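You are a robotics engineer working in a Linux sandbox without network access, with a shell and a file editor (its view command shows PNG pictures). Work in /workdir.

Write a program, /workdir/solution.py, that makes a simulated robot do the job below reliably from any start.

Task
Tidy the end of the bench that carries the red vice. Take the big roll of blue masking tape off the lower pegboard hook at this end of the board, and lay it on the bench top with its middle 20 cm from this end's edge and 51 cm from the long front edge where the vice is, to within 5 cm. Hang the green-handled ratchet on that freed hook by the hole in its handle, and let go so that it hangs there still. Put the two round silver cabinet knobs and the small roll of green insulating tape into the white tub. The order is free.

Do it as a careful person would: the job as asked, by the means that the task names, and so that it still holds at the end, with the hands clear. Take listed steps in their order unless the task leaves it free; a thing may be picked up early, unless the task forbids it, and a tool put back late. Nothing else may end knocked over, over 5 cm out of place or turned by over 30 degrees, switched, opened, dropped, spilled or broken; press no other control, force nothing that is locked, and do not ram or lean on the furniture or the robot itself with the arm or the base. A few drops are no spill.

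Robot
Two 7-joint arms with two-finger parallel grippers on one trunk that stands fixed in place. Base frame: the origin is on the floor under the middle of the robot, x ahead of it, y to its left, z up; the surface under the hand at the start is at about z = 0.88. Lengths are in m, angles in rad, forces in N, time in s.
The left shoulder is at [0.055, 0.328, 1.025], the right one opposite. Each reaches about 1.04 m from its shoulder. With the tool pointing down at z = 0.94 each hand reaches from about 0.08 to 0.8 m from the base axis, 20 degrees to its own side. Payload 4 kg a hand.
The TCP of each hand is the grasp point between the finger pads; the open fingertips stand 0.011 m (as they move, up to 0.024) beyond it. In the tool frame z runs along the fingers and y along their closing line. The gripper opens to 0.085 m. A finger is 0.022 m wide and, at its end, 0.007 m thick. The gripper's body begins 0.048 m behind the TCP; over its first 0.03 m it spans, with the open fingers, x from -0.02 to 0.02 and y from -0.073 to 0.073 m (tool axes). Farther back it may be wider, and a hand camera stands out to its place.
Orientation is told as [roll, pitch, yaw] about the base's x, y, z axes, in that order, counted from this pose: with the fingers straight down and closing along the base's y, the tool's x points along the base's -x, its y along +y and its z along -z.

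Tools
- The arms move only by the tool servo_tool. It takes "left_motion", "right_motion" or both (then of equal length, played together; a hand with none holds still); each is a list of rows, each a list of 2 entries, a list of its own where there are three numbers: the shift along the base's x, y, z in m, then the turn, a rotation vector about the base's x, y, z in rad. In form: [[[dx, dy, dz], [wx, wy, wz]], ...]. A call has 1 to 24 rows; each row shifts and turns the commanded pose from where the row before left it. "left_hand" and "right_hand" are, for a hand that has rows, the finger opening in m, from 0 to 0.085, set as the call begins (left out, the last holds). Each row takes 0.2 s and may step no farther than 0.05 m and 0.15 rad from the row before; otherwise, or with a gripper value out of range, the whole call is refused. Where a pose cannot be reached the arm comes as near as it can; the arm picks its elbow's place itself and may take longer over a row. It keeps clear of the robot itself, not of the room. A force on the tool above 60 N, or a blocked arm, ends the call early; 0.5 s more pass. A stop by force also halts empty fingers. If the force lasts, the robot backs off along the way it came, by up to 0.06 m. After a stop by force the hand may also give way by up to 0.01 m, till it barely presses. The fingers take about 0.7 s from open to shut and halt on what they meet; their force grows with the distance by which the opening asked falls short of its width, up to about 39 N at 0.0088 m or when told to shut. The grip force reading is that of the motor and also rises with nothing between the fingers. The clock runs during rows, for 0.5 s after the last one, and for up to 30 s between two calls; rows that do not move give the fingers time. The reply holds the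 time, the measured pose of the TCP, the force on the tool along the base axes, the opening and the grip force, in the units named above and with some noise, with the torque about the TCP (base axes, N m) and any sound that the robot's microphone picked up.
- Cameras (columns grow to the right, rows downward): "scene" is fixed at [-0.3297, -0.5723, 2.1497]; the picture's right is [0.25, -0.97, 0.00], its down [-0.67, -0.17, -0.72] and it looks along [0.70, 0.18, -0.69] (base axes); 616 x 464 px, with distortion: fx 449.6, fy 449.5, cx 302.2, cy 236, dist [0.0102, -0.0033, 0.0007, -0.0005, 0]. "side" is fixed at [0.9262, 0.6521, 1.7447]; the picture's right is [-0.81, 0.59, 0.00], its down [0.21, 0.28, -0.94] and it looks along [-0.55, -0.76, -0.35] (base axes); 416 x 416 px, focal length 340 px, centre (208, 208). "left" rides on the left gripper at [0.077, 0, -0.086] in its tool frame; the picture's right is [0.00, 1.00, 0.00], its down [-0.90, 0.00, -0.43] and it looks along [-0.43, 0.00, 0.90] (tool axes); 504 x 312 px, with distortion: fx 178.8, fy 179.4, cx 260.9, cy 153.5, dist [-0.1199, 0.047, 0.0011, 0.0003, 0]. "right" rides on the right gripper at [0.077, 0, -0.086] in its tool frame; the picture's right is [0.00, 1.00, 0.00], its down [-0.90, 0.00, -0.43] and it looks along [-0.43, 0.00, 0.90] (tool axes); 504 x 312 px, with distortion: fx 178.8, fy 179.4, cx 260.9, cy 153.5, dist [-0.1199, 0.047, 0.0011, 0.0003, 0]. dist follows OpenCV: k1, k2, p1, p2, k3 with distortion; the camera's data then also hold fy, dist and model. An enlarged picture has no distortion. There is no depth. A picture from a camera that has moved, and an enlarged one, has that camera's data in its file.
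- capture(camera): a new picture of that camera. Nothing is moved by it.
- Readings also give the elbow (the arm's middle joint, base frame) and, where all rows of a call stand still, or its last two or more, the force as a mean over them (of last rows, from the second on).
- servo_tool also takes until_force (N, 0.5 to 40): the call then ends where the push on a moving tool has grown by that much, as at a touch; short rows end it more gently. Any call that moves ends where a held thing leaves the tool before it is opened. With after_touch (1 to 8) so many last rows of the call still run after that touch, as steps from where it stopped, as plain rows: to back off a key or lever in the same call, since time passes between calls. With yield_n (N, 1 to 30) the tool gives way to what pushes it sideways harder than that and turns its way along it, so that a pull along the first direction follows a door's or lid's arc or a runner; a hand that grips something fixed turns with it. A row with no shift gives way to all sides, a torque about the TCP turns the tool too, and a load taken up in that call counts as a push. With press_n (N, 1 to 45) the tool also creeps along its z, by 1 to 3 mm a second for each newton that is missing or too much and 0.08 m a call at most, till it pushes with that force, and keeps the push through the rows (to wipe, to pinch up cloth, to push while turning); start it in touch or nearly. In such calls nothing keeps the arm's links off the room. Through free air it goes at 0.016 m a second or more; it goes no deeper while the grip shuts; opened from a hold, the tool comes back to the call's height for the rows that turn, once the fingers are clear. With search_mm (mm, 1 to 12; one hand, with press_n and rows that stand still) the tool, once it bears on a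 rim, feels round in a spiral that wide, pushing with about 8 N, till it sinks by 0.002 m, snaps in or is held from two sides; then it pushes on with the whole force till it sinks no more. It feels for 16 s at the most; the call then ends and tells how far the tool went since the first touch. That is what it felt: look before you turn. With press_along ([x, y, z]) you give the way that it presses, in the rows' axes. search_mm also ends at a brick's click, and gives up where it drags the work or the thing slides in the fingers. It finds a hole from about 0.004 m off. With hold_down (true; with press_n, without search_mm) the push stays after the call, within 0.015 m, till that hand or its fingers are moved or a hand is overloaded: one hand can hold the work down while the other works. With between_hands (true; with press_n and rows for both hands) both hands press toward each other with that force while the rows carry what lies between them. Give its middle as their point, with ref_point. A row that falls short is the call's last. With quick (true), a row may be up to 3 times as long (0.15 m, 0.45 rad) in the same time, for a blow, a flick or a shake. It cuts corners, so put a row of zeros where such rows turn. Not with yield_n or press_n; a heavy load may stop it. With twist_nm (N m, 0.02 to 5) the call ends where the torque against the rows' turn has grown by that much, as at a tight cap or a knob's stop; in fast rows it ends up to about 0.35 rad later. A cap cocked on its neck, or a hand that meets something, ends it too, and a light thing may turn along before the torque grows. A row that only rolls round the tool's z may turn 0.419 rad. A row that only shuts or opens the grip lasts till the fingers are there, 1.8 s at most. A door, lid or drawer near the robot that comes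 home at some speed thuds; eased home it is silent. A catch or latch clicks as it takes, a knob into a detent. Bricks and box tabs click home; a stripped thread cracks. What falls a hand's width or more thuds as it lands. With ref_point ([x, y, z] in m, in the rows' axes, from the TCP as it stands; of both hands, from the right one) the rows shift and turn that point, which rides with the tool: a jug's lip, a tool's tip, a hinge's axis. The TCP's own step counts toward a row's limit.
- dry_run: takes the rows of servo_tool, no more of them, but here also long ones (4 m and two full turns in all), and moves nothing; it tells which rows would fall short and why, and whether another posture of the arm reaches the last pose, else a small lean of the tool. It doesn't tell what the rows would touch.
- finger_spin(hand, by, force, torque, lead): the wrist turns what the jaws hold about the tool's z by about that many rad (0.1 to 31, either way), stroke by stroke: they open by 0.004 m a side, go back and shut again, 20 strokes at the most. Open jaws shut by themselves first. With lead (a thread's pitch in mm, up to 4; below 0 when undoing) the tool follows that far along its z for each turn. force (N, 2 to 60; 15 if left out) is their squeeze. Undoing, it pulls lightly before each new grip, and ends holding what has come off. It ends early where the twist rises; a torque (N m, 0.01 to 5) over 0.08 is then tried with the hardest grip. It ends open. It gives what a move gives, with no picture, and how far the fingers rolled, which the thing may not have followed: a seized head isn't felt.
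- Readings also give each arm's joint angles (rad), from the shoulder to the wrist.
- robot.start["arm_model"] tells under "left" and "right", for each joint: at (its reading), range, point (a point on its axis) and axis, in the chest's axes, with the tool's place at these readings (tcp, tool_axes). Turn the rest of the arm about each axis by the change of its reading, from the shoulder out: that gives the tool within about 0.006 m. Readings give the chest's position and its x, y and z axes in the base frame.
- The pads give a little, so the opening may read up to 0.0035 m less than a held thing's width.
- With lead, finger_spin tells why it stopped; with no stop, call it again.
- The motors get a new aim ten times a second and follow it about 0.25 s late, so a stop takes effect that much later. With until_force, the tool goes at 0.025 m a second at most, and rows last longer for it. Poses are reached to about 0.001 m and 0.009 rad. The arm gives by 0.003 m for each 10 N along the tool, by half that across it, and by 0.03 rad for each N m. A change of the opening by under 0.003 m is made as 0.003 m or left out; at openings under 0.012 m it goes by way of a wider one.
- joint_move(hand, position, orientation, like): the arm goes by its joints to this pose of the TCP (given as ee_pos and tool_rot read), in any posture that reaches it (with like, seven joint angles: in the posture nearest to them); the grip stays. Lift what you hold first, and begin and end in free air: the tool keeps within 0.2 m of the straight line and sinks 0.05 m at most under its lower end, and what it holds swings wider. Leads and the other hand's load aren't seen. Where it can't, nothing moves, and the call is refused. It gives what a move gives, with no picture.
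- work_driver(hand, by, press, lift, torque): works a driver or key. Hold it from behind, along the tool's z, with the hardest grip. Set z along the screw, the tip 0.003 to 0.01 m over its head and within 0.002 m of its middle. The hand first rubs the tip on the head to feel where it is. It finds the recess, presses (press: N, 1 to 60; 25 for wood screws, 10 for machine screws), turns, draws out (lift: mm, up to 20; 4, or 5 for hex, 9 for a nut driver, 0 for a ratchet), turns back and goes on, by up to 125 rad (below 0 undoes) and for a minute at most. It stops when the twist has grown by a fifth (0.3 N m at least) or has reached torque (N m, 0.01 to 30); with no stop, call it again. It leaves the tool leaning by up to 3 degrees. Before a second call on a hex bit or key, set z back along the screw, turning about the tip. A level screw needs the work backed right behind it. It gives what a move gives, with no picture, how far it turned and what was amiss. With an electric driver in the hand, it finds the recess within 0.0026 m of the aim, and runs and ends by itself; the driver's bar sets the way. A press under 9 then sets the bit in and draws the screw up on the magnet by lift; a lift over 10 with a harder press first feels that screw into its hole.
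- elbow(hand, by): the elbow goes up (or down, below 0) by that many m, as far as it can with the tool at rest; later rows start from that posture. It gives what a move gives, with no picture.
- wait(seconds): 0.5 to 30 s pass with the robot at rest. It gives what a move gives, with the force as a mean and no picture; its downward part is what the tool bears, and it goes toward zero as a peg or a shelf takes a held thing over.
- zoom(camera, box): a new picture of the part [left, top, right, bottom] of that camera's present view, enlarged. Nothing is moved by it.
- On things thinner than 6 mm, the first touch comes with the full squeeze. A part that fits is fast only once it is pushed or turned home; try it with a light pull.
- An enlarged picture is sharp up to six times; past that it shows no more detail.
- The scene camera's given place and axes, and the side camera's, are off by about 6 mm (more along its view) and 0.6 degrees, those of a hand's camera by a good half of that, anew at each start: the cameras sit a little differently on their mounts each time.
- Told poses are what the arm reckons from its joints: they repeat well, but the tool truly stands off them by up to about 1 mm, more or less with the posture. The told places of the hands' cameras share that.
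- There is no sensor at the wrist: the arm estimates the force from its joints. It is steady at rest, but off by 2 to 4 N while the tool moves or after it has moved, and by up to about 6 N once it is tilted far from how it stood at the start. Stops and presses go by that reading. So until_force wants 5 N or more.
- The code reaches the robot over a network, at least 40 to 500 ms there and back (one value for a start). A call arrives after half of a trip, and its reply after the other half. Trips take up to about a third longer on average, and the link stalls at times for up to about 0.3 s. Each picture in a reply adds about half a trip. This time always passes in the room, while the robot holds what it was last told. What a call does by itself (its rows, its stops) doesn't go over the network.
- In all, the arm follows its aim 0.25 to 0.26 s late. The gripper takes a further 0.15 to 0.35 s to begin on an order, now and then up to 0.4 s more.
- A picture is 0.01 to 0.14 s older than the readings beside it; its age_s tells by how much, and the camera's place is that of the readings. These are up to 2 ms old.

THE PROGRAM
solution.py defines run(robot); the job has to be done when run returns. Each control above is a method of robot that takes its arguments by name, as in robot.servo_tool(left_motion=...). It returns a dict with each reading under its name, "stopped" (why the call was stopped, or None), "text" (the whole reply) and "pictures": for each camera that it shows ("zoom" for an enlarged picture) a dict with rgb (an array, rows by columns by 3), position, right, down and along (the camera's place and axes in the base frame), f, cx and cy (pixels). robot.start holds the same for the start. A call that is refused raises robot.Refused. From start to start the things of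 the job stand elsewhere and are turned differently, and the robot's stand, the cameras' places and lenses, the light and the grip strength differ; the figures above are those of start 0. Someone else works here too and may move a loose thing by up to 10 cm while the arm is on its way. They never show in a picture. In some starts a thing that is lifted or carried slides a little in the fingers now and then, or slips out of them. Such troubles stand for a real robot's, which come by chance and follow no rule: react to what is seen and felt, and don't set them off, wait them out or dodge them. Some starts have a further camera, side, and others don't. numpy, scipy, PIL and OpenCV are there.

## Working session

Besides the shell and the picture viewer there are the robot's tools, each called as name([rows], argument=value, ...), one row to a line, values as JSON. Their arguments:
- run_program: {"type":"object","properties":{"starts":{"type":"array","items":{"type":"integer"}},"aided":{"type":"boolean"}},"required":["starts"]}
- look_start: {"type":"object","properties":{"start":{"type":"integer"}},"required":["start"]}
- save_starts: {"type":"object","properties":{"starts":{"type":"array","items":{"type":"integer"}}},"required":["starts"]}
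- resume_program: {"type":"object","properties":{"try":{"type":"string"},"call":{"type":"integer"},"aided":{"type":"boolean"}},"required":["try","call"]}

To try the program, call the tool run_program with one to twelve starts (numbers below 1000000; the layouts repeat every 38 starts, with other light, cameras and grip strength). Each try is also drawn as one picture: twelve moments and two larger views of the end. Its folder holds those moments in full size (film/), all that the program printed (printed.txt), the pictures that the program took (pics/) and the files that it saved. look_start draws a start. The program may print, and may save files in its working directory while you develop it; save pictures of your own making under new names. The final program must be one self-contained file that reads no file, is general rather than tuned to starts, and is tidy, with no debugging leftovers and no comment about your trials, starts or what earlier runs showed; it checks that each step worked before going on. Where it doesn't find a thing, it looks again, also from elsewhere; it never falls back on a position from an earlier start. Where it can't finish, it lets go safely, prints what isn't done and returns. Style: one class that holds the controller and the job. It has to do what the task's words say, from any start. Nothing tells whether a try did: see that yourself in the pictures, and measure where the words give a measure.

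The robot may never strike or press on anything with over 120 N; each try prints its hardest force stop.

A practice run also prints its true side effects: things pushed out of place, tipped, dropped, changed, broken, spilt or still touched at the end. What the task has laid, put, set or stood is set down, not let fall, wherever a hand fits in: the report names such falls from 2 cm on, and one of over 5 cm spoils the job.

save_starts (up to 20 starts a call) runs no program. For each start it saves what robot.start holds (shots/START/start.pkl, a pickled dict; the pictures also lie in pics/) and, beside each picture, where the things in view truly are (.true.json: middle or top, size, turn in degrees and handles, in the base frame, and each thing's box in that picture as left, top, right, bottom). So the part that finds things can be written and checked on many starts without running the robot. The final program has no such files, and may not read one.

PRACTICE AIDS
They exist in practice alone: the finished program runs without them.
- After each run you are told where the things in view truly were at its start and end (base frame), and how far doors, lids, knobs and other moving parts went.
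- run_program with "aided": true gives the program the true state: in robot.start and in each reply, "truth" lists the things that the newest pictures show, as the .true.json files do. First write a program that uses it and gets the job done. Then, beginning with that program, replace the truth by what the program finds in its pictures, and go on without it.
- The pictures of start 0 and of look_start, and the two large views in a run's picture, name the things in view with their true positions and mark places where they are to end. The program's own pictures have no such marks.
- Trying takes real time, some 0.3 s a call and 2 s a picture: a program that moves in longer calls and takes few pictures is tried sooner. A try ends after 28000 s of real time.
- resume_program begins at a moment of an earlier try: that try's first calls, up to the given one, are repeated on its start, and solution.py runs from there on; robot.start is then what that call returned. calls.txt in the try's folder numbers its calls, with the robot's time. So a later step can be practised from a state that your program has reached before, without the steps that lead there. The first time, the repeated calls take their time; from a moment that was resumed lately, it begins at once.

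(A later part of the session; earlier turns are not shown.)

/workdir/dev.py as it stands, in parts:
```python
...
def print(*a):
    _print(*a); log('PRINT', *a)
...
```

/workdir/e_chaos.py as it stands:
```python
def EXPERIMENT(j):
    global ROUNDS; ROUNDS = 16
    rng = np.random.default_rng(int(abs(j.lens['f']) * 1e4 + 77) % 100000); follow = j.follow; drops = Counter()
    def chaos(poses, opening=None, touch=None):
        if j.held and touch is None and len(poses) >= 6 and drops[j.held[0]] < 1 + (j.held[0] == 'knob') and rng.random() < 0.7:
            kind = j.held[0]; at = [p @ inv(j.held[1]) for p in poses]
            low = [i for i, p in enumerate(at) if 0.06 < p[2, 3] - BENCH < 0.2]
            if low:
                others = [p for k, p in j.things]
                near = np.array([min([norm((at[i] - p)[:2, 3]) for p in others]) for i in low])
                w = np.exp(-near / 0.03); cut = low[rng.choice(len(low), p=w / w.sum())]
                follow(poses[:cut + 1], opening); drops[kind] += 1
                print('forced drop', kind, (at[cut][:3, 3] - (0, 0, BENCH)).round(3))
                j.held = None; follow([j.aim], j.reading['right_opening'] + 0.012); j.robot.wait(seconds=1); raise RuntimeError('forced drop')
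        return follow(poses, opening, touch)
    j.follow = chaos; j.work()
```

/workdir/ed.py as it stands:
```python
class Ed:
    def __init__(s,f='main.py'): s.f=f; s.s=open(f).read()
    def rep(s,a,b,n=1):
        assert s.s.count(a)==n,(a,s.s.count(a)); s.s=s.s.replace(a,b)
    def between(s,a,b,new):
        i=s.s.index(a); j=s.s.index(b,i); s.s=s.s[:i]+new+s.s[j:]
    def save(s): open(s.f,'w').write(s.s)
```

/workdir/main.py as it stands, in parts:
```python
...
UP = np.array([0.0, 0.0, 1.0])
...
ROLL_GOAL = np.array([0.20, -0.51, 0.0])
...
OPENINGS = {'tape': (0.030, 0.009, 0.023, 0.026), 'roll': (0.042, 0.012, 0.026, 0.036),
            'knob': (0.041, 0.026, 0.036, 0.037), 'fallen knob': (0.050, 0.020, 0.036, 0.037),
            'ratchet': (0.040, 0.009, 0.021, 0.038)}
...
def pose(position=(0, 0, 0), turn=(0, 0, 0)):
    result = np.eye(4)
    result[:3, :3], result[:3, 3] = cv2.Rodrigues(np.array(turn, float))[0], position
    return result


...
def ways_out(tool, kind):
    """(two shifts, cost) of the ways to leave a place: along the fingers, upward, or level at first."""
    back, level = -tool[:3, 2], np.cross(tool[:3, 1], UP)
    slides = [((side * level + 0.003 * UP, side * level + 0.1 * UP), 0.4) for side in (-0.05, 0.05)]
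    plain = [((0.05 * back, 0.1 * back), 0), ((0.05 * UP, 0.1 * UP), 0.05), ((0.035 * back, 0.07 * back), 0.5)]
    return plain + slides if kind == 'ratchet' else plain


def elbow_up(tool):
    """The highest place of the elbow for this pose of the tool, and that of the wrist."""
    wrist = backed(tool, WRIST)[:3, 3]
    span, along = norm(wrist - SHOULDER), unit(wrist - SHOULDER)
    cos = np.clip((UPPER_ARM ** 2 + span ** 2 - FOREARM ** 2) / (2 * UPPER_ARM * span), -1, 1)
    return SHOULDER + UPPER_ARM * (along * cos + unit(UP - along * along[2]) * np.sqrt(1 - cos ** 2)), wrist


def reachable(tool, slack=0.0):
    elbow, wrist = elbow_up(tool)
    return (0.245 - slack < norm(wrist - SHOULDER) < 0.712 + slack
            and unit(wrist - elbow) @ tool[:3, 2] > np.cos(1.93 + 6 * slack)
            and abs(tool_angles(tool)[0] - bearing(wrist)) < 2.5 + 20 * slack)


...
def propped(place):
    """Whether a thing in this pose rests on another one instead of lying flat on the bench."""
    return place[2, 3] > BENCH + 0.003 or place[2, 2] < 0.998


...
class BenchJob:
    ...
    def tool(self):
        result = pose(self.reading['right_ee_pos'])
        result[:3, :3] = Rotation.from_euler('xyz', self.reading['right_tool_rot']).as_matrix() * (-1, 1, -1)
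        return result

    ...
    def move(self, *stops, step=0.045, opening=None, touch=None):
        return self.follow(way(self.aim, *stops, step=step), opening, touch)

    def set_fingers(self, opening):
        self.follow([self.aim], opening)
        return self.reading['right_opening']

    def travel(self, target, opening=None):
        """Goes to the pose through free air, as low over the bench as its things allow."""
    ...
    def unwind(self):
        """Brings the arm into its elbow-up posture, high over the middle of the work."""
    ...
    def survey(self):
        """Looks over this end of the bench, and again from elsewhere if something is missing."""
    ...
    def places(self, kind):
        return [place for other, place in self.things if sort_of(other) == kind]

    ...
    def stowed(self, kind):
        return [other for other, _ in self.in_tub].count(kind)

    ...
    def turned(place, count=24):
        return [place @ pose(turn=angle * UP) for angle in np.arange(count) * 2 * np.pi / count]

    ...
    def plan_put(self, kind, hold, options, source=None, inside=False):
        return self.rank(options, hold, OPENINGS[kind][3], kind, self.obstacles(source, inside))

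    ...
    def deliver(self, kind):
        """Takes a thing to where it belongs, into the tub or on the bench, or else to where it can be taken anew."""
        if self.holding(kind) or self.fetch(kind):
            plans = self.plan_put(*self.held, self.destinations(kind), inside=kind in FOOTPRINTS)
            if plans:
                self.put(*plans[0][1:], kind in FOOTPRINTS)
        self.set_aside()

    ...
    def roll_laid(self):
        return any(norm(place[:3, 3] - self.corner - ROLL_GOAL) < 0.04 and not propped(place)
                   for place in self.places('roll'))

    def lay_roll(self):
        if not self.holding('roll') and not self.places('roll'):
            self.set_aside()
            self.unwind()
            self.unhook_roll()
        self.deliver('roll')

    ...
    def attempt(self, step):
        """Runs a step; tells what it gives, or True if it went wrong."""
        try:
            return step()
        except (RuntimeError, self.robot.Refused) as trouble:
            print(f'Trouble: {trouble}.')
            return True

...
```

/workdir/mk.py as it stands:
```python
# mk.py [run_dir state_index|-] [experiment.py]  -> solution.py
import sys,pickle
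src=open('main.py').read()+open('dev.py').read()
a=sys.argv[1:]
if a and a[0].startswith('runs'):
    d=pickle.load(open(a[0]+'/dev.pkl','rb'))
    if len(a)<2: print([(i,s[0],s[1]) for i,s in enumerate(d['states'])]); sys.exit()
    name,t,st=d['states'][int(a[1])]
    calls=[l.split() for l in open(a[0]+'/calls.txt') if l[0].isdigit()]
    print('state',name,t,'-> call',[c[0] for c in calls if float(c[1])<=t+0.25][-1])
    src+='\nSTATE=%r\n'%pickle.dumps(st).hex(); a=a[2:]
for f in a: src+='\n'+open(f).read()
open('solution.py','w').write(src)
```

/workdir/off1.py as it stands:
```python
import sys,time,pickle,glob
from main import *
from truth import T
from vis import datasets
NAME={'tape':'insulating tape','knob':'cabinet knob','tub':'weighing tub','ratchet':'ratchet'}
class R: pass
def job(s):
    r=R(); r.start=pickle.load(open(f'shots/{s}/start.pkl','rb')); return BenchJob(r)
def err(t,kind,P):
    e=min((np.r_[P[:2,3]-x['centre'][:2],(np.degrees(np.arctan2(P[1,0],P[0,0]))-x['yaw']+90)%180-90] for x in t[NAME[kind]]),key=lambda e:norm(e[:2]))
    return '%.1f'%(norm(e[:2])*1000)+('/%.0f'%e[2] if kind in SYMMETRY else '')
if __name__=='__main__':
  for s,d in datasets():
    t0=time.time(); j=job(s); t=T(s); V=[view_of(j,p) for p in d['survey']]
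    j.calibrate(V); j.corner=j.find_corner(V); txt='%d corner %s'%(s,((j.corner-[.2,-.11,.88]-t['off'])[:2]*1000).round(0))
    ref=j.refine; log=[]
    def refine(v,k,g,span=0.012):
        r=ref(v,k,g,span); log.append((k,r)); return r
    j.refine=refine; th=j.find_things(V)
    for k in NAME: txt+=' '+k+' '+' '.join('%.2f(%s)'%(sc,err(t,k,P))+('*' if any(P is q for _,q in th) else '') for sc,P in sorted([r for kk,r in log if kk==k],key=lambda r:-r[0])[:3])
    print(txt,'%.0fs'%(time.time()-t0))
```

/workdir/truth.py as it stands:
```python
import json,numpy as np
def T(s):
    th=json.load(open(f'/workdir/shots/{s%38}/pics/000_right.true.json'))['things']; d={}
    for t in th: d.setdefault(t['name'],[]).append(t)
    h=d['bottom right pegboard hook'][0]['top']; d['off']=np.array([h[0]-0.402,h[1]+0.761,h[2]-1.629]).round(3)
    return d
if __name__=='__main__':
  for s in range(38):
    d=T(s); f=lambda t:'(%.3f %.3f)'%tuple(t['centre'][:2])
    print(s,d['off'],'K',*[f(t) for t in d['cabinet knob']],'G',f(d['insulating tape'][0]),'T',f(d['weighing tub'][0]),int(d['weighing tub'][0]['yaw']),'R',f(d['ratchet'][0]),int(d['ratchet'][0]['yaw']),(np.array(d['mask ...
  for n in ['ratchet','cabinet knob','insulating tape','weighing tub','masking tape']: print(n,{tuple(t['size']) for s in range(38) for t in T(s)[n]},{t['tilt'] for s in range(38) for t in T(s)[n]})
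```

```bash
cd /workdir; python3 - <<'EOF'
from ed import Ed
e=Ed()
e.between("def ways_out(tool, kind):","def elbow_up(tool):",'''def ways_out(tool, load, edge):
    """(two shifts, cost) of the ways to leave a place: along the fingers, upward, or level at first.

    A load that lies close to the bench's end edge is better carried away from it at once."""
    back, level, inward = -tool[:3, 2], np.cross(tool[:3, 1], UP), edge + 0.09 - tool[0, 3]
    ways = [((0.05 * back, 0.1 * back), 0), ((0.05 * UP, 0.1 * UP), 0.05), ((0.035 * back, 0.07 * back), 0.5)]
    if load == 'ratchet':
        ways += [((side * level + 0.003 * UP, side * level + 0.1 * UP), 0.4) for side in (-0.05, 0.05)]
    elif load and inward > 0.03:
        ways = [((0.035 * UP, (inward, 0, 0.1)), 0)] + [(shifts, cost + 0.3) for shifts, cost in ways]
    return ways


''')
e.rep("""        ways = ((0, i, out, extra) for i in order if reachable(tools[i])
                for out, extra in ways_out(tools[i], load) if reachable(pose(out[1]) @ tools[i], 0.008))
""","""        ways = ((0, i, out, extra) for i in order if reachable(tools[i])
                for out, extra in ways_out(tools[i], load, self.corner[0])
                if reachable(pose(out[1]) @ tools[i], 0.008))
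""")
e.rep("'ratchet': (0.040, 0.009, 0.021, 0.038)}","'ratchet': (0.032, 0.009, 0.021, 0.032)}")
e.rep("""        shift = max((0.06 * turned[:3, 0] for turned in self.turned(place)), key=room)
""","""        shift = max((0.06 * turned[:3, 0] for turned in self.turned(place, 2 if kind == 'ratchet' else 24)), key=room)
""")
e.rep("""        self.tub_drawn = False
""","""        self.dropped = set()        # the kinds that slipped out and have not been set down since
        self.tub_drawn = False
""")
e.rep("""                kind, self.held = self.held[0], None
""","""                kind, self.held = self.held[0], None
                self.dropped.add(kind)
""")
e.rep("""        self.held = None
        self.set_fingers(max(OPENINGS""","""        self.held = None
        self.dropped.discard(kind)
        self.set_fingers(max(OPENINGS""")
e.between("    def roll_laid(self):","    def lay_roll(self):",'''    def roll_laid(self):
        """Whether the roll lies flat at its place, and was set down there rather than let fall."""
        return any(norm(place[:3, 3] - self.corner - ROLL_GOAL) < 0.04 and not propped(place)
                   for place in self.places('roll')) and 'roll' not in self.dropped

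''')
e.save()
EOF
awk 'length>120' main.py; cat off2.py; sed -i "s/j.held = None; follow(\[j.aim\]/j.held = None; j.dropped.add(kind); follow([j.aim]/" e_chaos.py
```

```text
import os
os.environ['OMP_NUM_THREADS']=os.environ['OPENBLAS_NUM_THREADS']='1'
from off1 import *
from multiprocessing import Pool
def world(s):
    j=job(s%38); t=T(s); j.corner=np.array([.2,-.11,.88])+t['off']
    j.things=[(k,pose((*x['centre'][:2],BENCH),np.radians(x['yaw'])*UP*(k in SYMMETRY))) for k in NAME for x in t[NAME[k]]]
    return j
def mingap(j,tool,pts,obs,out):
    g=np.min([gaps((pose(s)@tool)[None],pts,obs)[0] for s in (*np.linspace(0,out[0],11),*np.linspace(*out,11))],0); return '%.0f#%d%s'%(g.min()*1000,g.argmin(),'v' if out[1][2]>0.0999 and norm(out[1][:2])<1e-4 else 'L' if norm(out[0][:2])<1e-4 else '')
def sim(j,kinds=('tape','knob','knob','ratchet')):
    txt=[]
    def pick(kind,place,hold,st,out):
        txt.append('| %s l%d g%s'%(kind[0],np.degrees(tool_angles(st@hold)[1]),mingap(j,st@hold,body(OPENINGS[kind][0],(kind,hold),0.3),j.obstacles(place),out)))
        j.things=[x for x in j.things if x[1] is not place]; j.held=(kind,hold)
    def put(dst,out,inside=False):
        tub=j.the('tub') if inside else None
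        kind,hold=j.held; txt.append(mingap(j,dst@hold,body(OPENINGS[kind][3],j.held,0.3),j.obstacles(None,inside),out)); j.held=None
        if tub is None: j.things.append((kind,dst)); return
        spot=inv(tub)@dst; txt.append('(%d %d %d)'%tuple((spot[:3,3]*1000).round()-(0,0,3))); spot[2,3]=TUB_FLOOR; j.in_tub.append((kind,spot))
    j.pick=pick; j.put=put
    side=j.open_side(); txt.append('oh%.2f'%j.overhang(j.the('tub')).mean())
    if side is not None:
        tub=j.the('tub'); obs=j.obstacles(inside=True)
        c,t,out=min([(c,p@h,o) for h in j.holds('knob') for c,p,o in j.rank([(p,0) for p in j.turned(side)],h,0,None,obs)],key=lambda p:p[0])
        txt.append('DRAW %s l%d g%s'%(side[:2,0].round(1),np.degrees(tool_angles(t)[1]),mingap(j,t,body(0,None,0.3),obs,out)))
        tub[:]=pose(0.035*side[:3,0])@tub; txt.append('oh%.2f'%j.overhang(tub).mean())
    for kind in kinds:
        try:
            n=len(j.in_tub); j.deliver(kind)
            if (not j.ratchet_ready()) if kind=='ratchet' else len(j.in_tub)==n: txt.append('AGAIN'); j.deliver(kind)
        except RuntimeError as e: txt.append('| !!'+str(e))
    if 'ratchet' in kinds: txt.append('' if j.ratchet_ready() else '!!notready')
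    return ' '.join(txt)
def one(s):
    t0=time.time(); return '%d %s %.0fs'%(s,sim(world(s)),time.time()-t0)
if __name__=='__main__':
  with Pool(os.cpu_count()) as p:
    for r in p.imap(one,list(map(int,sys.argv[1:])) or range(38)): print(r,flush=True)
```

```bash
cd /workdir; python3 - <<'EOF'
from ed import Ed
e=Ed()
e.rep("'ratchet': (0.032, 0.009, 0.021, 0.032)}","'ratchet': (0.040, 0.009, 0.021, 0.038)}")
e.save()
EOF
sed -n 1,30p off1.py; sed -i "s/'v' if out\[1\]\[2\]>0.0999 and norm(out\[1\]\[:2\])<1e-4 else/'v' if out[1][2]>0.0999 and norm(out[1][:2])<1e-4 else 'I' if abs(out[0][2]-0.035)<1e-9 and norm(out[0][:2])<1e-9 and out[1][2]==0.1 else/" off2.py; time python3 off2.py > off2_new.txt; cat off2_new.txt
```

```text
import sys,time,pickle,glob
from main import *
from truth import T
from vis import datasets
NAME={'tape':'insulating tape','knob':'cabinet knob','tub':'weighing tub','ratchet':'ratchet'}
class R: pass
def job(s):
    r=R(); r.start=pickle.load(open(f'shots/{s}/start.pkl','rb')); return BenchJob(r)
def err(t,kind,P):
    e=min((np.r_[P[:2,3]-x['centre'][:2],(np.degrees(np.arctan2(P[1,0],P[0,0]))-x['yaw']+90)%180-90] for x in t[NAME[kind]]),key=lambda e:norm(e[:2]))
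    return '%.1f'%(norm(e[:2])*1000)+('/%.0f'%e[2] if kind in SYMMETRY else '')
if __name__=='__main__':
  for s,d in datasets():
    t0=time.time(); j=job(s); t=T(s); V=[view_of(j,p) for p in d['survey']]
    j.calibrate(V); j.corner=j.find_corner(V); txt='%d corner %s'%(s,((j.corner-[.2,-.11,.88]-t['off'])[:2]*1000).round(0))
    ref=j.refine; log=[]
    def refine(v,k,g,span=0.012):
        r=ref(v,k,g,span); log.append((k,r)); return r
    j.refine=refine; th=j.find_things(V)
    for k in NAME: txt+=' '+k+' '+' '.join('%.2f(%s)'%(sc,err(t,k,P))+('*' if any(P is q for _,q in th) else '') for sc,P in sorted([r for kk,r in log if kk==k],key=lambda r:-r[0])[:3])
    print(txt,'%.0fs'%(time.time()-t0))
Still running in the background as job /tmp/bash_jobs.1000/9162e4b239fc (pid 10189).
```

```bash
cd /workdir; cat /tmp/bash_jobs.1000/9162e4b239fc/rc 2>/dev/null; pgrep -f off2.py; cat off2_new.txt
```

```text
0
0 oh0.00 | t l0 g18#0v 6#18v (25 15 0) | k l0 g12#2v 9#18v (-35 10 12) | k l0 g38#1I 5#20v (-20 -30 12) | r l0 g9#13v 55#12v  63s
1 oh0.00 | t l0 g8#0v 6#18v (25 -15 0) | k l0 g21#1v 9#17v (-35 -10 12) | k l0 g7#2v 5#20v (-20 30 12) | r l0 g86#1v 36#9v  69s
2 oh0.02 | t l0 g33#17v 6#17v (-25 15 0) | k l0 g27#15v 9#18v (35 10 12) | k l0 g62#1v 5#20v (20 -30 12) | r l0 g16#9v 36#9v  60s
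3 oh0.00 | t l11 g18#6 6#20 (25 15 0) | k l-11 g7#2 3#22 (0 -30 6) | k l11 g119#16I 6#16 (-35 10 12) | r l31 g11#9 57#8  58s
4 oh0.03 | t l11 g74#17 6#19 (-25 -15 0) | k l11 g61#14I 6#16v (20 30 12) | k l22 g12#1I 3#15v (30 -15 12) | r l0 g40#1v 36#9v  49s
5 oh0.00 | t l0 g55#17v 6#18v (25 -15 0) | k l-22 g11#0 2#17v (-35 -15 12) | k l0 g15#1I 8#13v (-20 25 12) | r l-17 g3#9 52#9  61s
6 oh0.01 | t l11 g11#8 6#18 (25 15 0) | k l0 g22#9v 9#18v (-35 10 12) | k l0 g29#14v 5#20v (-20 -30 12) | r l0 g102#0v 36#9v  62s
7 oh0.01 | t l0 g53#17v 6#18v (25 -15 0) | k l11 g100#14 3#22 (0 30 6) | k l0 g75#1v 8#21v (-35 10 12) | r l-17 g8#9 52#9  61s
8 oh0.01 | t l0 g47#17v 6#18v (25 -15 0) | k l0 g7#9v 9#17v (-35 -10 12) | k l0 g3#0v 3#20v (0 30 12) | r l0 g82#13v 58#9v  61s
9 oh0.00 | t l0 g95#6v 6#18v (25 -15 0) | k l0 g29#18v 9#17v (-35 -10 12) | k l11 g21#1 3#20 (0 30 6) | r l-17 g33#13 69#12  62s
10 oh0.00 | t l0 g43#6v 6#17v (-25 15 0) | k l-22 g8#9 5#22v (10 -25 6) | k l0 g1#1v 6#21v (35 10 12) | r l-17 g39#13 33#12v  61s
11 oh0.81 DRAW [0.6 0.8] l0 g8#18v oh0.12 | t l11 g40#18 6#19v (25 -15 0) | k l0 g120#12I 9#17v (-35 -10 12) | k l11 g15#0 3#6 (-25 30 12) | r l31 g1#9 34#9  60s
12 oh0.01 | t l0 g54#17v 6#17v (-25 -15 0) | k l-11 g26#15 3#22 (0 30 6) | k l11 g74#16I 6#15 (35 -10 12) | r l0 g46#13v 58#9v  60s
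13 oh0.01 | t l0 g79#1v 6#18v (25 -15 0) | k l-22 g18#6 4#22v (0 30 12) | k l0 g82#13v 9#15v (-35 -10 12) | r l0 g23#13v 20#12v  59s
14 oh0.00 | t l0 g7#0v 6#18v (25 -15 0) | k l0 g9#9v 9#17v (-35 -10 12) | k l11 g62#13 3#20 (0 30 6) | r l0 g60#13v 55#12v  60s
15 oh0.00 | t l11 g23#17 6#19 (-25 -15 0) | k l11 g15#2 6#17 (35 -10 12) | k l0 g21#9v 5#20v (20 30 12) | r l0 g114#1v 147#1v  54s
16 oh0.14 | t l-20 g43#13 6#19 (-25 -15 0) | k l0 g34#1v 9#17v (35 -10 12) | k l0 g18#1I 5#20v (20 30 12) | r l17 g34#9 34#9  59s
17 oh0.04 | t l0 g99#6v 6#18v (25 15 0) | k l0 g54#13I 9#18v (-35 10 12) | k l11 g30#1 3#20 (0 -30 6) | r l45 g11#9 20#8v  57s
18 oh1.28 DRAW [0.1 1. ] l0 g8#18v oh0.21 | t l-11 g10#17 4#20 (20 15 0) | k l0 g32#1I 8#22v (-35 10 12) | k l11 g79#1I 5#13v (-25 -30 12) | r l0 g53#9v 36#9v  56s
19 oh0.06 | t l-11 g23#17 6#20v (20 15 0) | k l-11 g-1#0 6#15v (-40 10 12) | k l11 g61#16 5#13v (-25 -30 12) | r l0 g53#13v 58#9v  55s
20 oh1.19 DRAW [-0.2  1. ] l-11 g4#21 oh0.36 | t l-11 g5#0 6#20v (25 15 0) | k l-11 g14#9 5#18v (-35 15 12) | k l-22 g44#14I 2#20 (-5 -30 6) | r l0 g69#1v 36#9v  57s
21 oh0.00 | t l0 g44#3v 6#17v (-25 -15 0) | k l11 g59#1I 6#17 (35 -10 12) | k l-11 g95#14I 3#20 (0 30 6) | r l0 g15#13v 58#9v  56s
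22 oh0.26 | t l-20 g25#8 6#19 (-25 -15 0) | k l0 g14#9v 8#17v (35 -10 12) | k l0 g17#2v 5#20v (20 30 12) | r l0 g97#9v 36#9v  56s
23 oh0.00 | t l0 g13#0v 6#17v (-25 15 0) | k l0 g22#16v 9#18v (35 10 12) | k l11 g23#14I 3#20 (0 -30 6) | r l0 g21#13v 58#9v  58s
24 oh1.94 DRAW [-0.2  1. ] l-11 g4#21 oh0.52 | t l-20 g5#0 6#17 (-25 -15 0) | k l0 g10#0v 3#22v (0 30 12) | k l-11 g50#14 5#16v (40 15 12) | r l17 g16#9 34#9  59s
25 oh0.04 | t l0 g50#6v 6#18v (25 -15 0) | k l0 g10#1I 9#17v (-35 -10 12) | k l22 g52#1I 4#20 (-5 30 12) | r l0 g95#9v 36#9v  56s
26 oh0.01 | t l34 g2#4 6#20v (25 15 0) | k l0 g41#18v 9#18v (-35 10 12) | k l-11 g8#0 3#20 (0 -30 6) | r l0 g93#9v 36#9v  54s
27 oh0.00 | t l0 g30#6v 6#18v (25 -15 0) | k l0 g26#18v 9#17v (-35 -10 12) | k l0 g11#1I 5#20v (-20 30 12) | r l0 g36#13v 56#9v  57s
28 oh0.03 | t l11 g32#17 6#19 (-25 -15 0) | k l0 g27#18v 9#17v (35 -10 12) | k l0 g23#14v 5#20v (20 30 12) | r l-17 g120#13 34#12  56s
29 oh0.02 | t l0 g39#17v 6#17v (-25 -15 0) | k l-11 g28#16I 1#22v (-5 30 0) | k l-11 g44#14 6#16 (35 5 12) | r l0 g60#13v 36#9v  55s
30 oh0.11 | t l-11 g36#6 6#18 (25 -15 0) | k l-11 g10#9 3#18v (-15 25 12) | k l0 g3#0v 20#8v AGAIN | k l11 g29#8 -0#21v (-40 10 12) | r l0 g115#1v 36#9v  64s
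31 oh0.05 | t l11 g33#17 6#19 (20 -15 0) | k l0 g10#1I 6#15v (-40 -10 12) | k l0 g77#14v 4#20v (-20 30 12) | r l-17 g8#9 52#9  59s
32 oh1.20 DRAW [-0.5  0.8] l0 g8#19v oh0.21 | t l11 g33#17 6#6v (-20 -15 6) | k l0 g155#18v 6#16v (40 -10 12) | k l0 g22#0v 3#16v (20 30 12) | r l0 g25#9v 36#9v  57s
33 oh0.00 | t l0 g47#3v 6#17v (-25 -15 0) | k l0 g42#15v 9#17v (35 -10 12) | k l-11 g11#0 3#20 (0 30 6) | r l0 g43#9v 58#9v  58s
34 oh0.00 | t l0 g24#0v 6#17v (-25 -15 0) | k l0 g25#1v 9#17v (35 -10 12) | k l11 g59#1I 3#20 (0 30 6) | r l0 g14#13v 58#13v  57s
35 oh0.03 | t l11 g27#17 6#19v (-25 -15 0) | k l0 g23#2v 9#17v (35 -10 12) | k l11 g51#14 6#14 (20 30 12) | r l0 g61#9v 56#9v  57s
36 oh0.00 | t l11 g16#3 6#19 (25 -15 0) | k l0 g16#18v 9#17v (-35 -10 12) | k l0 g42#16v 5#20v (-20 30 12) | r l0 g37#13v 58#9v  55s
37 oh0.00 | t l0 g48#17v 6#17v (-25 -15 0) | k l0 g10#1I 9#17v (35 -10 12) | k l22 g17#13 4#20v (0 30 12) | r l0 g96#13v 58#9v  57s
```

```bash
cd /workdir; cp main.py main_v10b.py; cat > e_stack.py <<'EOF'
def EXPERIMENT(j):
    rng = np.random.default_rng(int(abs(j.lens['f']) * 1e4 + 5) % 100000)
    def sv(): j.unwind(); j.survey()
    def fetch():
        for _ in range(3):
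            try: j.fetch('tape'); return True
            except RuntimeError as e: print('  trouble', e); sv()
    sv()
    modes = [('ratchet', (-0.05, 0.004), 0.027), ('ratchet', (0.035, 0.016), 0.025), ('ratchet', (-0.04, -0.025), 0.027), ('knob', (0.024, 0), 0.03), ('ratchet', (0.083, 0.02), 0.037)]
    for m in rng.permutation(5)[:3]:
        other, off, h = modes[m]
        if not fetch(): print('STUCK'); return
        try:
            hold = j.held[1]; spots = [p @ pose((*off, h)) for p in j.places(other)]
            plan = j.plan_put('tape', hold, [(p, 0) for s in spots for p in j.turned(s)])[0]; tool = plan[1] @ hold
            j.travel(pose(plan[2][1]) @ tool); j.move(pose(plan[2][0]) @ tool, tool); j.held = None; j.set_fingers(0.034); j.move(pose(0.1 * UP) @ tool)
        except (RuntimeError, IndexError) as e: print('  setup', e)
        j.attempt(j.set_aside); sv(); t = [x for x in j.robot.capture(camera='right').get('truth', []) if 'insul' in str(x)]
        print('mode', m, [(p[:3, 3].round(3).tolist(), 'tilt %.0f' % np.degrees(np.arccos(min(1, p[2, 2])))) for p in j.places('tape')], [k for k, _ in j.things], 'true', t and np.round(t[0]['centre'], 3))
    if fetch(): j.deliver('tape'); print('in tub', j.stowed('tape'))
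    else: print('STUCK')
EOF
python3 mk.py e_stack.py
```

```text
(no output)
```

run_program(starts=[0,9,21,28], aided=true)

```text
start 0: the program ran to its end; ended at 219 s after 72 calls; force stops 0; side effects: wiring tape is still touched; picture: runs/079_start0/film.png
truly, at the start (base frame, m): masking tape middle [0.402, -0.794, 1.591], turned -11.0 degrees; ratchet middle [0.469, -0.521, 0.896], turned 169.0 degrees; bottom right pegboard hook top [0.402, -0.761, 1.629], turned 180.0 degrees; insulating tape middle [0.371, -0.331, 0.889], turned -139.0 degrees; weighing tub inside top [0.5, -0.383, 0.883], turned -84.0 degrees; cabinet knob middle [0.448, -0.197, 0.892], turned 44.0 degrees; cabinet knob middle [0.223, -0.349, 0.892], turned 155.0 degrees; weighing tub middle [0.5, -0.383, 0.905], turned -84.0 degrees; vice jaw middle [0.34, -0.097, 0.958], slid to 0.0 (shut 0.0, open 0.064); vice screw handle middle [0.316, -0.007, 0.93], turned to 0.0 degrees (shut 0.0, open 3840.0); bench grinder wheels middle [0.77, -0.43, 1.005], turned to 0.0 degrees (shut 0.0, open 180.0)
truly, at the end (base frame, m): masking tape middle [0.402, -0.794, 1.591], turned -11.0 degrees; ratchet middle [0.469, -0.521, 0.896], turned 169.0 degrees; bottom right pegboard hook top [0.402, -0.761, 1.629], turned 180.0 degrees; insulating tape middle [0.517, -0.504, 1.005], turned -111.0 degrees; weighing tub inside top [0.5, -0.383, 0.883], turned -84.0 degrees; cabinet knob middle [0.448, -0.197, 0.892], turned 44.0 degrees; cabinet knob middle [0.223, -0.349, 0.892], turned 155.0 degrees; weighing tub middle [0.5, -0.383, 0.905], turned -84.0 degrees; bench grinder wheels middle [0.77, -0.43, 1.005], turned to 0.0 degrees (shut 0.0, open 180.0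); bench grinder switch middle [0.77, -0.355, 0.908], turned to -7.0 degrees (shut -7.0, open 7.0); vice screw handle middle [0.316, -0.007, 0.93], turned to 0.0 degrees (shut 0.0, open 3840.0); vice jaw middle [0.34, -0.097, 0.958], slid to 0.0 (shut 0.0, open 0.064)
truly, parts that move: vice jaw slides from 0 (shut) to 64 (open) mm: 0 at the start, 0 to 0 on the way, 0 at the end; vice screw handle turns from 0 (shut) to 3840 (open) degrees: 0 at the start, 0 to 0 on the way, 0 at the end; bench grinder wheels turns from 0 (shut) to 180 (open) degrees: 0 at the start, 0 to 0 on the way, 0 at the end; bench grinder switch turns from -7 (shut) to 7 (open) degrees: -7 at the start, -7 to -7 on the way, -7 at the end
mode 2 [([0.516, -0.508, 0.894], 'tilt 25')] ['tub', 'tape', 'knob', 'knob'] true [ 0.515 -0.506  0.903]
Traceback (most recent call last):
  File "solution.py", line 1416, in run
    try: (EXPERIMENT or Dev.work)(job)
         ~~~~~~~~~~~~~~~~~~~~~~~~^^^^^
  File "solution.py", line 1434, in EXPERIMENT
    plan = j.plan_put('tape', hold, [(p, 0) for s in spots for p in j.turned(s)])[0]; tool = plan[1] @ hold
           ~~~~~~~~~~^^^^^^^^^^^^^^^^^^^^^^^^^^^^^^^^^^^^^^^^^^^^^^^^^^^^^^^^^^^^
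  File "solution.py", line 906, in plan_put
    return self.rank(options, hold, OPENINGS[kind][3], kind, self.obstacles(source, inside))
           ~~~~~~~~~^^^^^^^^^^^^^^^^^^^^^^^^^^^^^^^^^^^^^^^^^^^^^^^^^^^^^^^^^^^^^^^^^^^^^^^^
  File "solution.py", line 816, in rank
    places, costs = zip(*options)
    ^^^^^^^^^^^^^
ValueError: not enough values to unpack (expected 2, got 0)

start 9: the program ran to its end; ended at 407 s after 152 calls; force stops 0; side effects: none; picture: runs/079_start9/film.png
truly, at the start (base frame, m): masking tape middle [0.402, -0.794, 1.591], turned -11.0 degrees; ratchet middle [0.39, -0.548, 0.896], turned 0.0 degrees; bottom right pegboard hook top [0.402, -0.761, 1.629], turned 180.0 degrees; insulating tape middle [0.559, -0.175, 0.889], turned 44.0 degrees; weighing tub inside top [0.484, -0.407, 0.883], turned -68.0 degrees; cabinet knob middle [0.532, -0.597, 0.892], turned -160.0 degrees; cabinet knob middle [0.451, -0.286, 0.892], turned 46.0 degrees; weighing tub middle [0.484, -0.407, 0.905], turned -68.0 degrees; vice jaw middle [0.34, -0.097, 0.958], slid to 0.0 (shut 0.0, open 0.064); vice screw handle middle [0.316, -0.007, 0.93], turned to 0.0 degrees (shut 0.0, open 3840.0); bench grinder wheels middle [0.77, -0.43, 1.005], turned to 0.0 degrees (shut 0.0, open 180.0)
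truly, at the end (base frame, m): masking tape middle [0.402, -0.794, 1.591], turned -11.0 degrees; ratchet middle [0.39, -0.548, 0.896], turned -1.0 degrees; bottom right pegboard hook top [0.402, -0.761, 1.629], turned 180.0 degrees; insulating tape middle [0.347, -0.584, 0.9], turned -23.0 degrees; weighing tub inside top [0.484, -0.407, 0.883], turned -68.0 degrees; cabinet knob middle [0.532, -0.597, 0.892], turned -160.0 degrees; cabinet knob middle [0.451, -0.286, 0.892], turned 46.0 degrees; weighing tub middle [0.484, -0.407, 0.905], turned -68.0 degrees; vice jaw middle [0.34, -0.097, 0.958], slid to 0.0 (shut 0.0, open 0.064); bench grinder wheels middle [0.77, -0.43, 1.005], turned to 0.0 degrees (shut 0.0, open 180.0); vice screw handle middle [0.316, -0.007, 0.93], turned to 0.0 degrees (shut 0.0, open 3840.0); bench grinder switch middle [0.77, -0.355, 0.908], turned to -7.0 degrees (shut -7.0, open 7.0)
truly, parts that move: vice jaw slides from 0 (shut) to 64 (open) mm: 0 at the start, 0 to 0 on the way, 0 at the end; vice screw handle turns from 0 (shut) to 3840 (open) degrees: 0 at the start, 0 to 0 on the way, 0 at the end; bench grinder wheels turns from 0 (shut) to 180 (open) degrees: 0 at the start, 0 to 0 on the way, 0 at the end; bench grinder switch turns from -7 (shut) to 7 (open) degrees: -7 at the start, -7 to -7 on the way, -7 at the end
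mode 2 [([0.353, -0.573, 0.88], 'tilt 0')] ['tub', 'ratchet', 'tape', 'knob', 'knob'] true [ 0.354 -0.571  0.903]
  trouble the tape slid in the fingers
  trouble the tape slid in the fingers
  trouble the tape slid in the fingers
STUCK

start 21: the program ran to its end; ended at 357 s after 145 calls; force stops 0; side effects: none; picture: runs/079_start21/film.png
truly, at the start (base frame, m): masking tape middle [0.402, -0.794, 1.591], turned -11.0 degrees; ratchet middle [0.462, -0.505, 0.896], turned 22.0 degrees; bottom right pegboard hook top [0.402, -0.761, 1.629], turned 180.0 degrees; insulating tape middle [0.494, -0.165, 0.889], turned -46.0 degrees; weighing tub inside top [0.48, -0.358, 0.883], turned -27.0 degrees; cabinet knob middle [0.25, -0.402, 0.892], turned -26.0 degrees; cabinet knob middle [0.234, -0.581, 0.892], turned -162.0 degrees; weighing tub middle [0.48, -0.358, 0.905], turned -27.0 degrees; vice jaw middle [0.34, -0.097, 0.958], slid to 0.0 (shut 0.0, open 0.064); vice screw handle middle [0.316, -0.007, 0.93], turned to 0.0 degrees (shut 0.0, open 3840.0); bench grinder wheels middle [0.77, -0.43, 1.005], turned to 0.0 degrees (shut 0.0, open 180.0)
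truly, at the end (base frame, m): masking tape middle [0.402, -0.794, 1.591], turned -11.0 degrees; ratchet middle [0.415, -0.522, 0.896], turned 22.0 degrees; bottom right pegboard hook top [0.402, -0.761, 1.629], turned 180.0 degrees; insulating tape middle [0.443, -0.569, 0.889], turned -81.0 degrees; weighing tub inside top [0.48, -0.358, 0.883], turned -27.0 degrees; cabinet knob middle [0.25, -0.402, 0.892], turned -26.0 degrees; cabinet knob middle [0.234, -0.581, 0.892], turned -162.0 degrees; weighing tub middle [0.48, -0.358, 0.905], turned -27.0 degrees; vice jaw middle [0.34, -0.097, 0.958], slid to 0.0 (shut 0.0, open 0.064); bench grinder wheels middle [0.77, -0.43, 1.005], turned to 0.0 degrees (shut 0.0, open 180.0); vice screw handle middle [0.316, -0.007, 0.93], turned to 0.0 degrees (shut 0.0, open 3840.0); bench grinder switch middle [0.77, -0.355, 0.908], turned to -7.0 degrees (shut -7.0, open 7.0)
truly, parts that move: vice jaw slides from 0 (shut) to 64 (open) mm: 0 at the start, 0 to 0 on the way, 0 at the end; vice screw handle turns from 0 (shut) to 3840 (open) degrees: 0 at the start, 0 to 0 on the way, 0 at the end; bench grinder wheels turns from 0 (shut) to 180 (open) degrees: 0 at the start, 0 to 0 on the way, 0 at the end; bench grinder switch turns from -7 (shut) to 7 (open) degrees: -7 at the start, -7 to -7 on the way, -7 at the end
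mode 2 [([0.439, -0.545, 0.88], 'tilt 0')] ['tub', 'ratchet', 'tape', 'knob', 'knob'] true [ 0.439 -0.542  0.903]
  trouble the tape slid in the fingers
  trouble the tape slid in the fingers
  trouble the tape slipped from the fingers
STUCK

start 28: the program ran to its end; ended at 383 s after 151 calls; force stops 0; side effects: none; picture: runs/079_start28/film.png
truly, at the start (base frame, m): masking tape middle [0.402, -0.794, 1.591], turned -11.0 degrees; ratchet middle [0.37, -0.518, 0.896], turned 0.0 degrees; bottom right pegboard hook top [0.402, -0.761, 1.629], turned 180.0 degrees; insulating tape middle [0.558, -0.161, 0.889], turned -79.0 degrees; weighing tub inside top [0.529, -0.307, 0.883], turned 108.0 degrees; cabinet knob middle [0.511, -0.545, 0.892], turned 0.0 degrees; cabinet knob middle [0.42, -0.463, 0.892], turned -168.0 degrees; weighing tub middle [0.529, -0.307, 0.905], turned 108.0 degrees; vice jaw middle [0.34, -0.097, 0.958], slid to 0.0 (shut 0.0, open 0.064); vice screw handle middle [0.316, -0.007, 0.93], turned to 0.0 degrees (shut 0.0, open 3840.0); bench grinder wheels middle [0.77, -0.43, 1.005], turned to 0.0 degrees (shut 0.0, open 180.0)
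truly, at the end (base frame, m): masking tape middle [0.402, -0.794, 1.591], turned -11.0 degrees; ratchet middle [0.37, -0.518, 0.896], turned 0.0 degrees; bottom right pegboard hook top [0.402, -0.761, 1.629], turned 180.0 degrees; insulating tape middle [0.346, -0.554, 0.9], turned -134.0 degrees; weighing tub inside top [0.529, -0.307, 0.883], turned 108.0 degrees; cabinet knob middle [0.511, -0.545, 0.892], turned 0.0 degrees; cabinet knob middle [0.42, -0.463, 0.892], turned -168.0 degrees; weighing tub middle [0.529, -0.307, 0.905], turned 108.0 degrees; vice jaw middle [0.34, -0.097, 0.958], slid to 0.0 (shut 0.0, open 0.064); bench grinder wheels middle [0.77, -0.43, 1.005], turned to 0.0 degrees (shut 0.0, open 180.0); vice screw handle middle [0.316, -0.007, 0.93], turned to 0.0 degrees (shut 0.0, open 3840.0); bench grinder switch middle [0.77, -0.355, 0.908], turned to -7.0 degrees (shut -7.0, open 7.0)
truly, parts that move: vice jaw slides from 0 (shut) to 64 (open) mm: 0 at the start, 0 to 0 on the way, 0 at the end; vice screw handle turns from 0 (shut) to 3840 (open) degrees: 0 at the start, 0 to 0 on the way, 0 at the end; bench grinder wheels turns from 0 (shut) to 180 (open) degrees: 0 at the start, 0 to 0 on the way, 0 at the end; bench grinder switch turns from -7 (shut) to 7 (open) degrees: -7 at the start, -7 to -7 on the way, -7 at the end
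mode 2 [([0.335, -0.547, 0.88], 'tilt 0')] ['tub', 'ratchet', 'tape', 'knob', 'knob'] true [ 0.335 -0.544  0.902]
  trouble the tape slid in the fingers
  trouble the tape slid in the fingers
  trouble the tape slid in the fingers
STUCK
```

```bash
cd /workdir && ls && wc -l main.py dev.py && cat e_stack.py && grep -n "SCORES" runs/079_start*/log.txt | head -40
```

```text
collect1.py
dead.pkl
dev.py
dv.py
e.py
e1.py
e2.py
e3.py
e4.py
e47.py
e48.py
e5.py
e50.py
e51.py
e6.py
e7.py
e_chaos.py
e_drag.py
e_drop.py
e_drop2.py
e_look.py
e_sag.py
e_stack.py
e_tip.py
e_tip2.py
ed.py
grasps.py
kit.py
lg.py
lib.py
main.py
main_v1.py
main_v10a.py
main_v10b.py
main_v2.py
main_v3.py
main_v4.py
main_v5.py
main_v6.py
main_v7.py
main_v8.py
main_v8a.py
main_v9.py
mk.py
mounts.pkl
off1.py
off10.py
off2.py
off2.txt
off2_new.txt
off3.py
off4.py
off5.py
off6.py
off7.py
off8.py
off9.py
per.py
pics
pv.py
r0.txt
r1.txt
reg0.pkl
reg1.pkl
rg.py
runs
sag.py
shape.py
shots
show.py
slides.py
sm.py
solution.py
start0
t.py
t1.py
t2.py
t3.py
t4.py
t5.py
t6.py
t7.py
t8.py
t9.py
tipd.py
tipo.py
tipv.py
tmp.png
tmp.txt
tmp1.png
tools.py
truth.py
tubsets.pkl
view
vis.py
 1336 main.py
   82 dev.py
 1418 total
def EXPERIMENT(j):
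    rng = np.random.default_rng(int(abs(j.lens['f']) * 1e4 + 5) % 100000)
    def sv(): j.unwind(); j.survey()
    def fetch():
        for _ in range(3):
            try: j.fetch('tape'); return True
            except RuntimeError as e: print('  trouble', e); sv()
    sv()
    modes = [('ratchet', (-0.05, 0.004), 0.027), ('ratchet', (0.035, 0.016), 0.025), ('ratchet', (-0.04, -0.025), 0.027), ('knob', (0.024, 0), 0.03), ('ratchet', (0.083, 0.02), 0.037)]
    for m in rng.permutation(5)[:3]:
        other, off, h = modes[m]
        if not fetch(): print('STUCK'); return
        try:
            hold = j.held[1]; spots = [p @ pose((*off, h)) for p in j.places(other)]
            plan = j.plan_put('tape', hold, [(p, 0) for s in spots for p in j.turned(s)])[0]; tool = plan[1] @ hold
            j.travel(pose(plan[2][1]) @ tool); j.move(pose(plan[2][0]) @ tool, tool); j.held = None; j.set_fingers(0.034); j.move(pose(0.1 * UP) @ tool)
        except (RuntimeError, IndexError) as e: print('  setup', e)
        j.attempt(j.set_aside); sv(); t = [x for x in j.robot.capture(camera='right').get('truth', []) if 'insul' in str(x)]
        print('mode', m, [(p[:3, 3].round(3).tolist(), 'tilt %.0f' % np.degrees(np.arccos(min(1, p[2, 2])))) for p in j.places('tape')], [k for k, _ in j.things], 'true', t and np.round(t[0]['centre'], 3))
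    if fetch(): j.deliver('tape'); print('in tub', j.stowed('tape'))
    else: print('STUCK')
runs/079_start0/log.txt:11:SCORES tub[1.11, 0.65] ratchet[1.03, 0.7] roll[0.0, 0.0] tape[0.92, 0.21] knob[0.89, 0.74, 0.48]
runs/079_start0/log.txt:34:SCORES tub[1.1, 0.65] ratchet[0.76, 0.44] roll[0.0, 0.0] tape[0.89, 0.66, 0.21] knob[0.89, 0.73, 0.53]
runs/079_start0/log.txt:42:SCORES tub[1.09, 0.64] ratchet[0.76, 0.43] roll[0.0, 0.0] tape[0.88, 0.66, 0.21] knob[0.9, 0.74, 0.5] fallen knob[0.91, 0.62, 0.62]
runs/079_start21/log.txt:11:SCORES tub[1.11, 0.69] ratchet[1.07, 0.7] roll[0.0, 0.0] tape[0.89, 0.13] knob[0.76, 0.71, 0.49]
runs/079_start21/log.txt:34:SCORES tub[1.11, 0.68] ratchet[0.9, 0.51] roll[0.0, 0.0] tape[0.8, 0.15] knob[0.78, 0.7, 0.51]
runs/079_start21/log.txt:61:SCORES tub[1.11, 0.68] ratchet[0.91, 0.53] roll[0.0, 0.0] tape[0.78, 0.16] knob[0.78, 0.69, 0.5]
runs/079_start21/log.txt:88:SCORES tub[1.11, 0.67] ratchet[0.98, 0.58] roll[0.0, 0.0] tape[0.89, 0.74, 0.17] knob[0.79, 0.71, 0.51]
runs/079_start21/log.txt:108:SCORES tub[1.12, 0.68] ratchet[1.06, 0.77] roll[0.0, 0.0] tape[0.89, 0.22] knob[0.78, 0.71, 0.5]
runs/079_start28/log.txt:11:SCORES tub[1.04, 0.64] ratchet[1.1, 0.78] roll[0.0, 0.0] tape[0.9, 0.17] knob[0.92, 0.84, 0.49]
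runs/079_start28/log.txt:34:SCORES tub[1.04, 0.63] ratchet[0.92, 0.59] roll[0.0, 0.0] tape[0.8, 0.15] knob[0.9, 0.85, 0.51]
runs/079_start28/log.txt:62:SCORES tub[1.05, 0.64] ratchet[0.94, 0.62] roll[0.0, 0.0] tape[0.78, 0.16] knob[0.92, 0.85, 0.5]
runs/079_start28/log.txt:89:SCORES tub[1.05, 0.64] ratchet[1.0, 0.66] roll[0.0, 0.0] tape[0.78, 0.18] knob[0.92, 0.84, 0.5]
runs/079_start28/log.txt:115:SCORES tub[1.05, 0.62] ratchet[1.05, 0.72] roll[0.0, 0.0] tape[0.81, 0.19] knob[0.92, 0.84, 0.5]
runs/079_start9/log.txt:11:SCORES tub[1.11, 0.66] ratchet[1.12, 0.68] roll[0.0, 0.0] tape[0.9, 0.13] knob[0.94, 0.87, 0.47]
runs/079_start9/log.txt:34:SCORES tub[1.1, 0.66] ratchet[0.91, 0.44] roll[0.0, 0.0] tape[0.8, 0.14] knob[0.94, 0.86, 0.48]
runs/079_start9/log.txt:62:SCORES tub[1.1, 0.66] ratchet[0.93, 0.44] roll[0.0, 0.0] tape[0.83, 0.15] knob[0.95, 0.86, 0.49]
runs/079_start9/log.txt:89:SCORES tub[1.1, 0.66] ratchet[0.96, 0.45] roll[0.0, 0.0] tape[0.83, 0.16] knob[0.95, 0.86, 0.48]
runs/079_start9/log.txt:116:SCORES tub[1.1, 0.66] ratchet[1.02, 0.59] roll[0.0, 0.0] tape[0.83, 0.16] knob[0.94, 0.87, 0.48]
```

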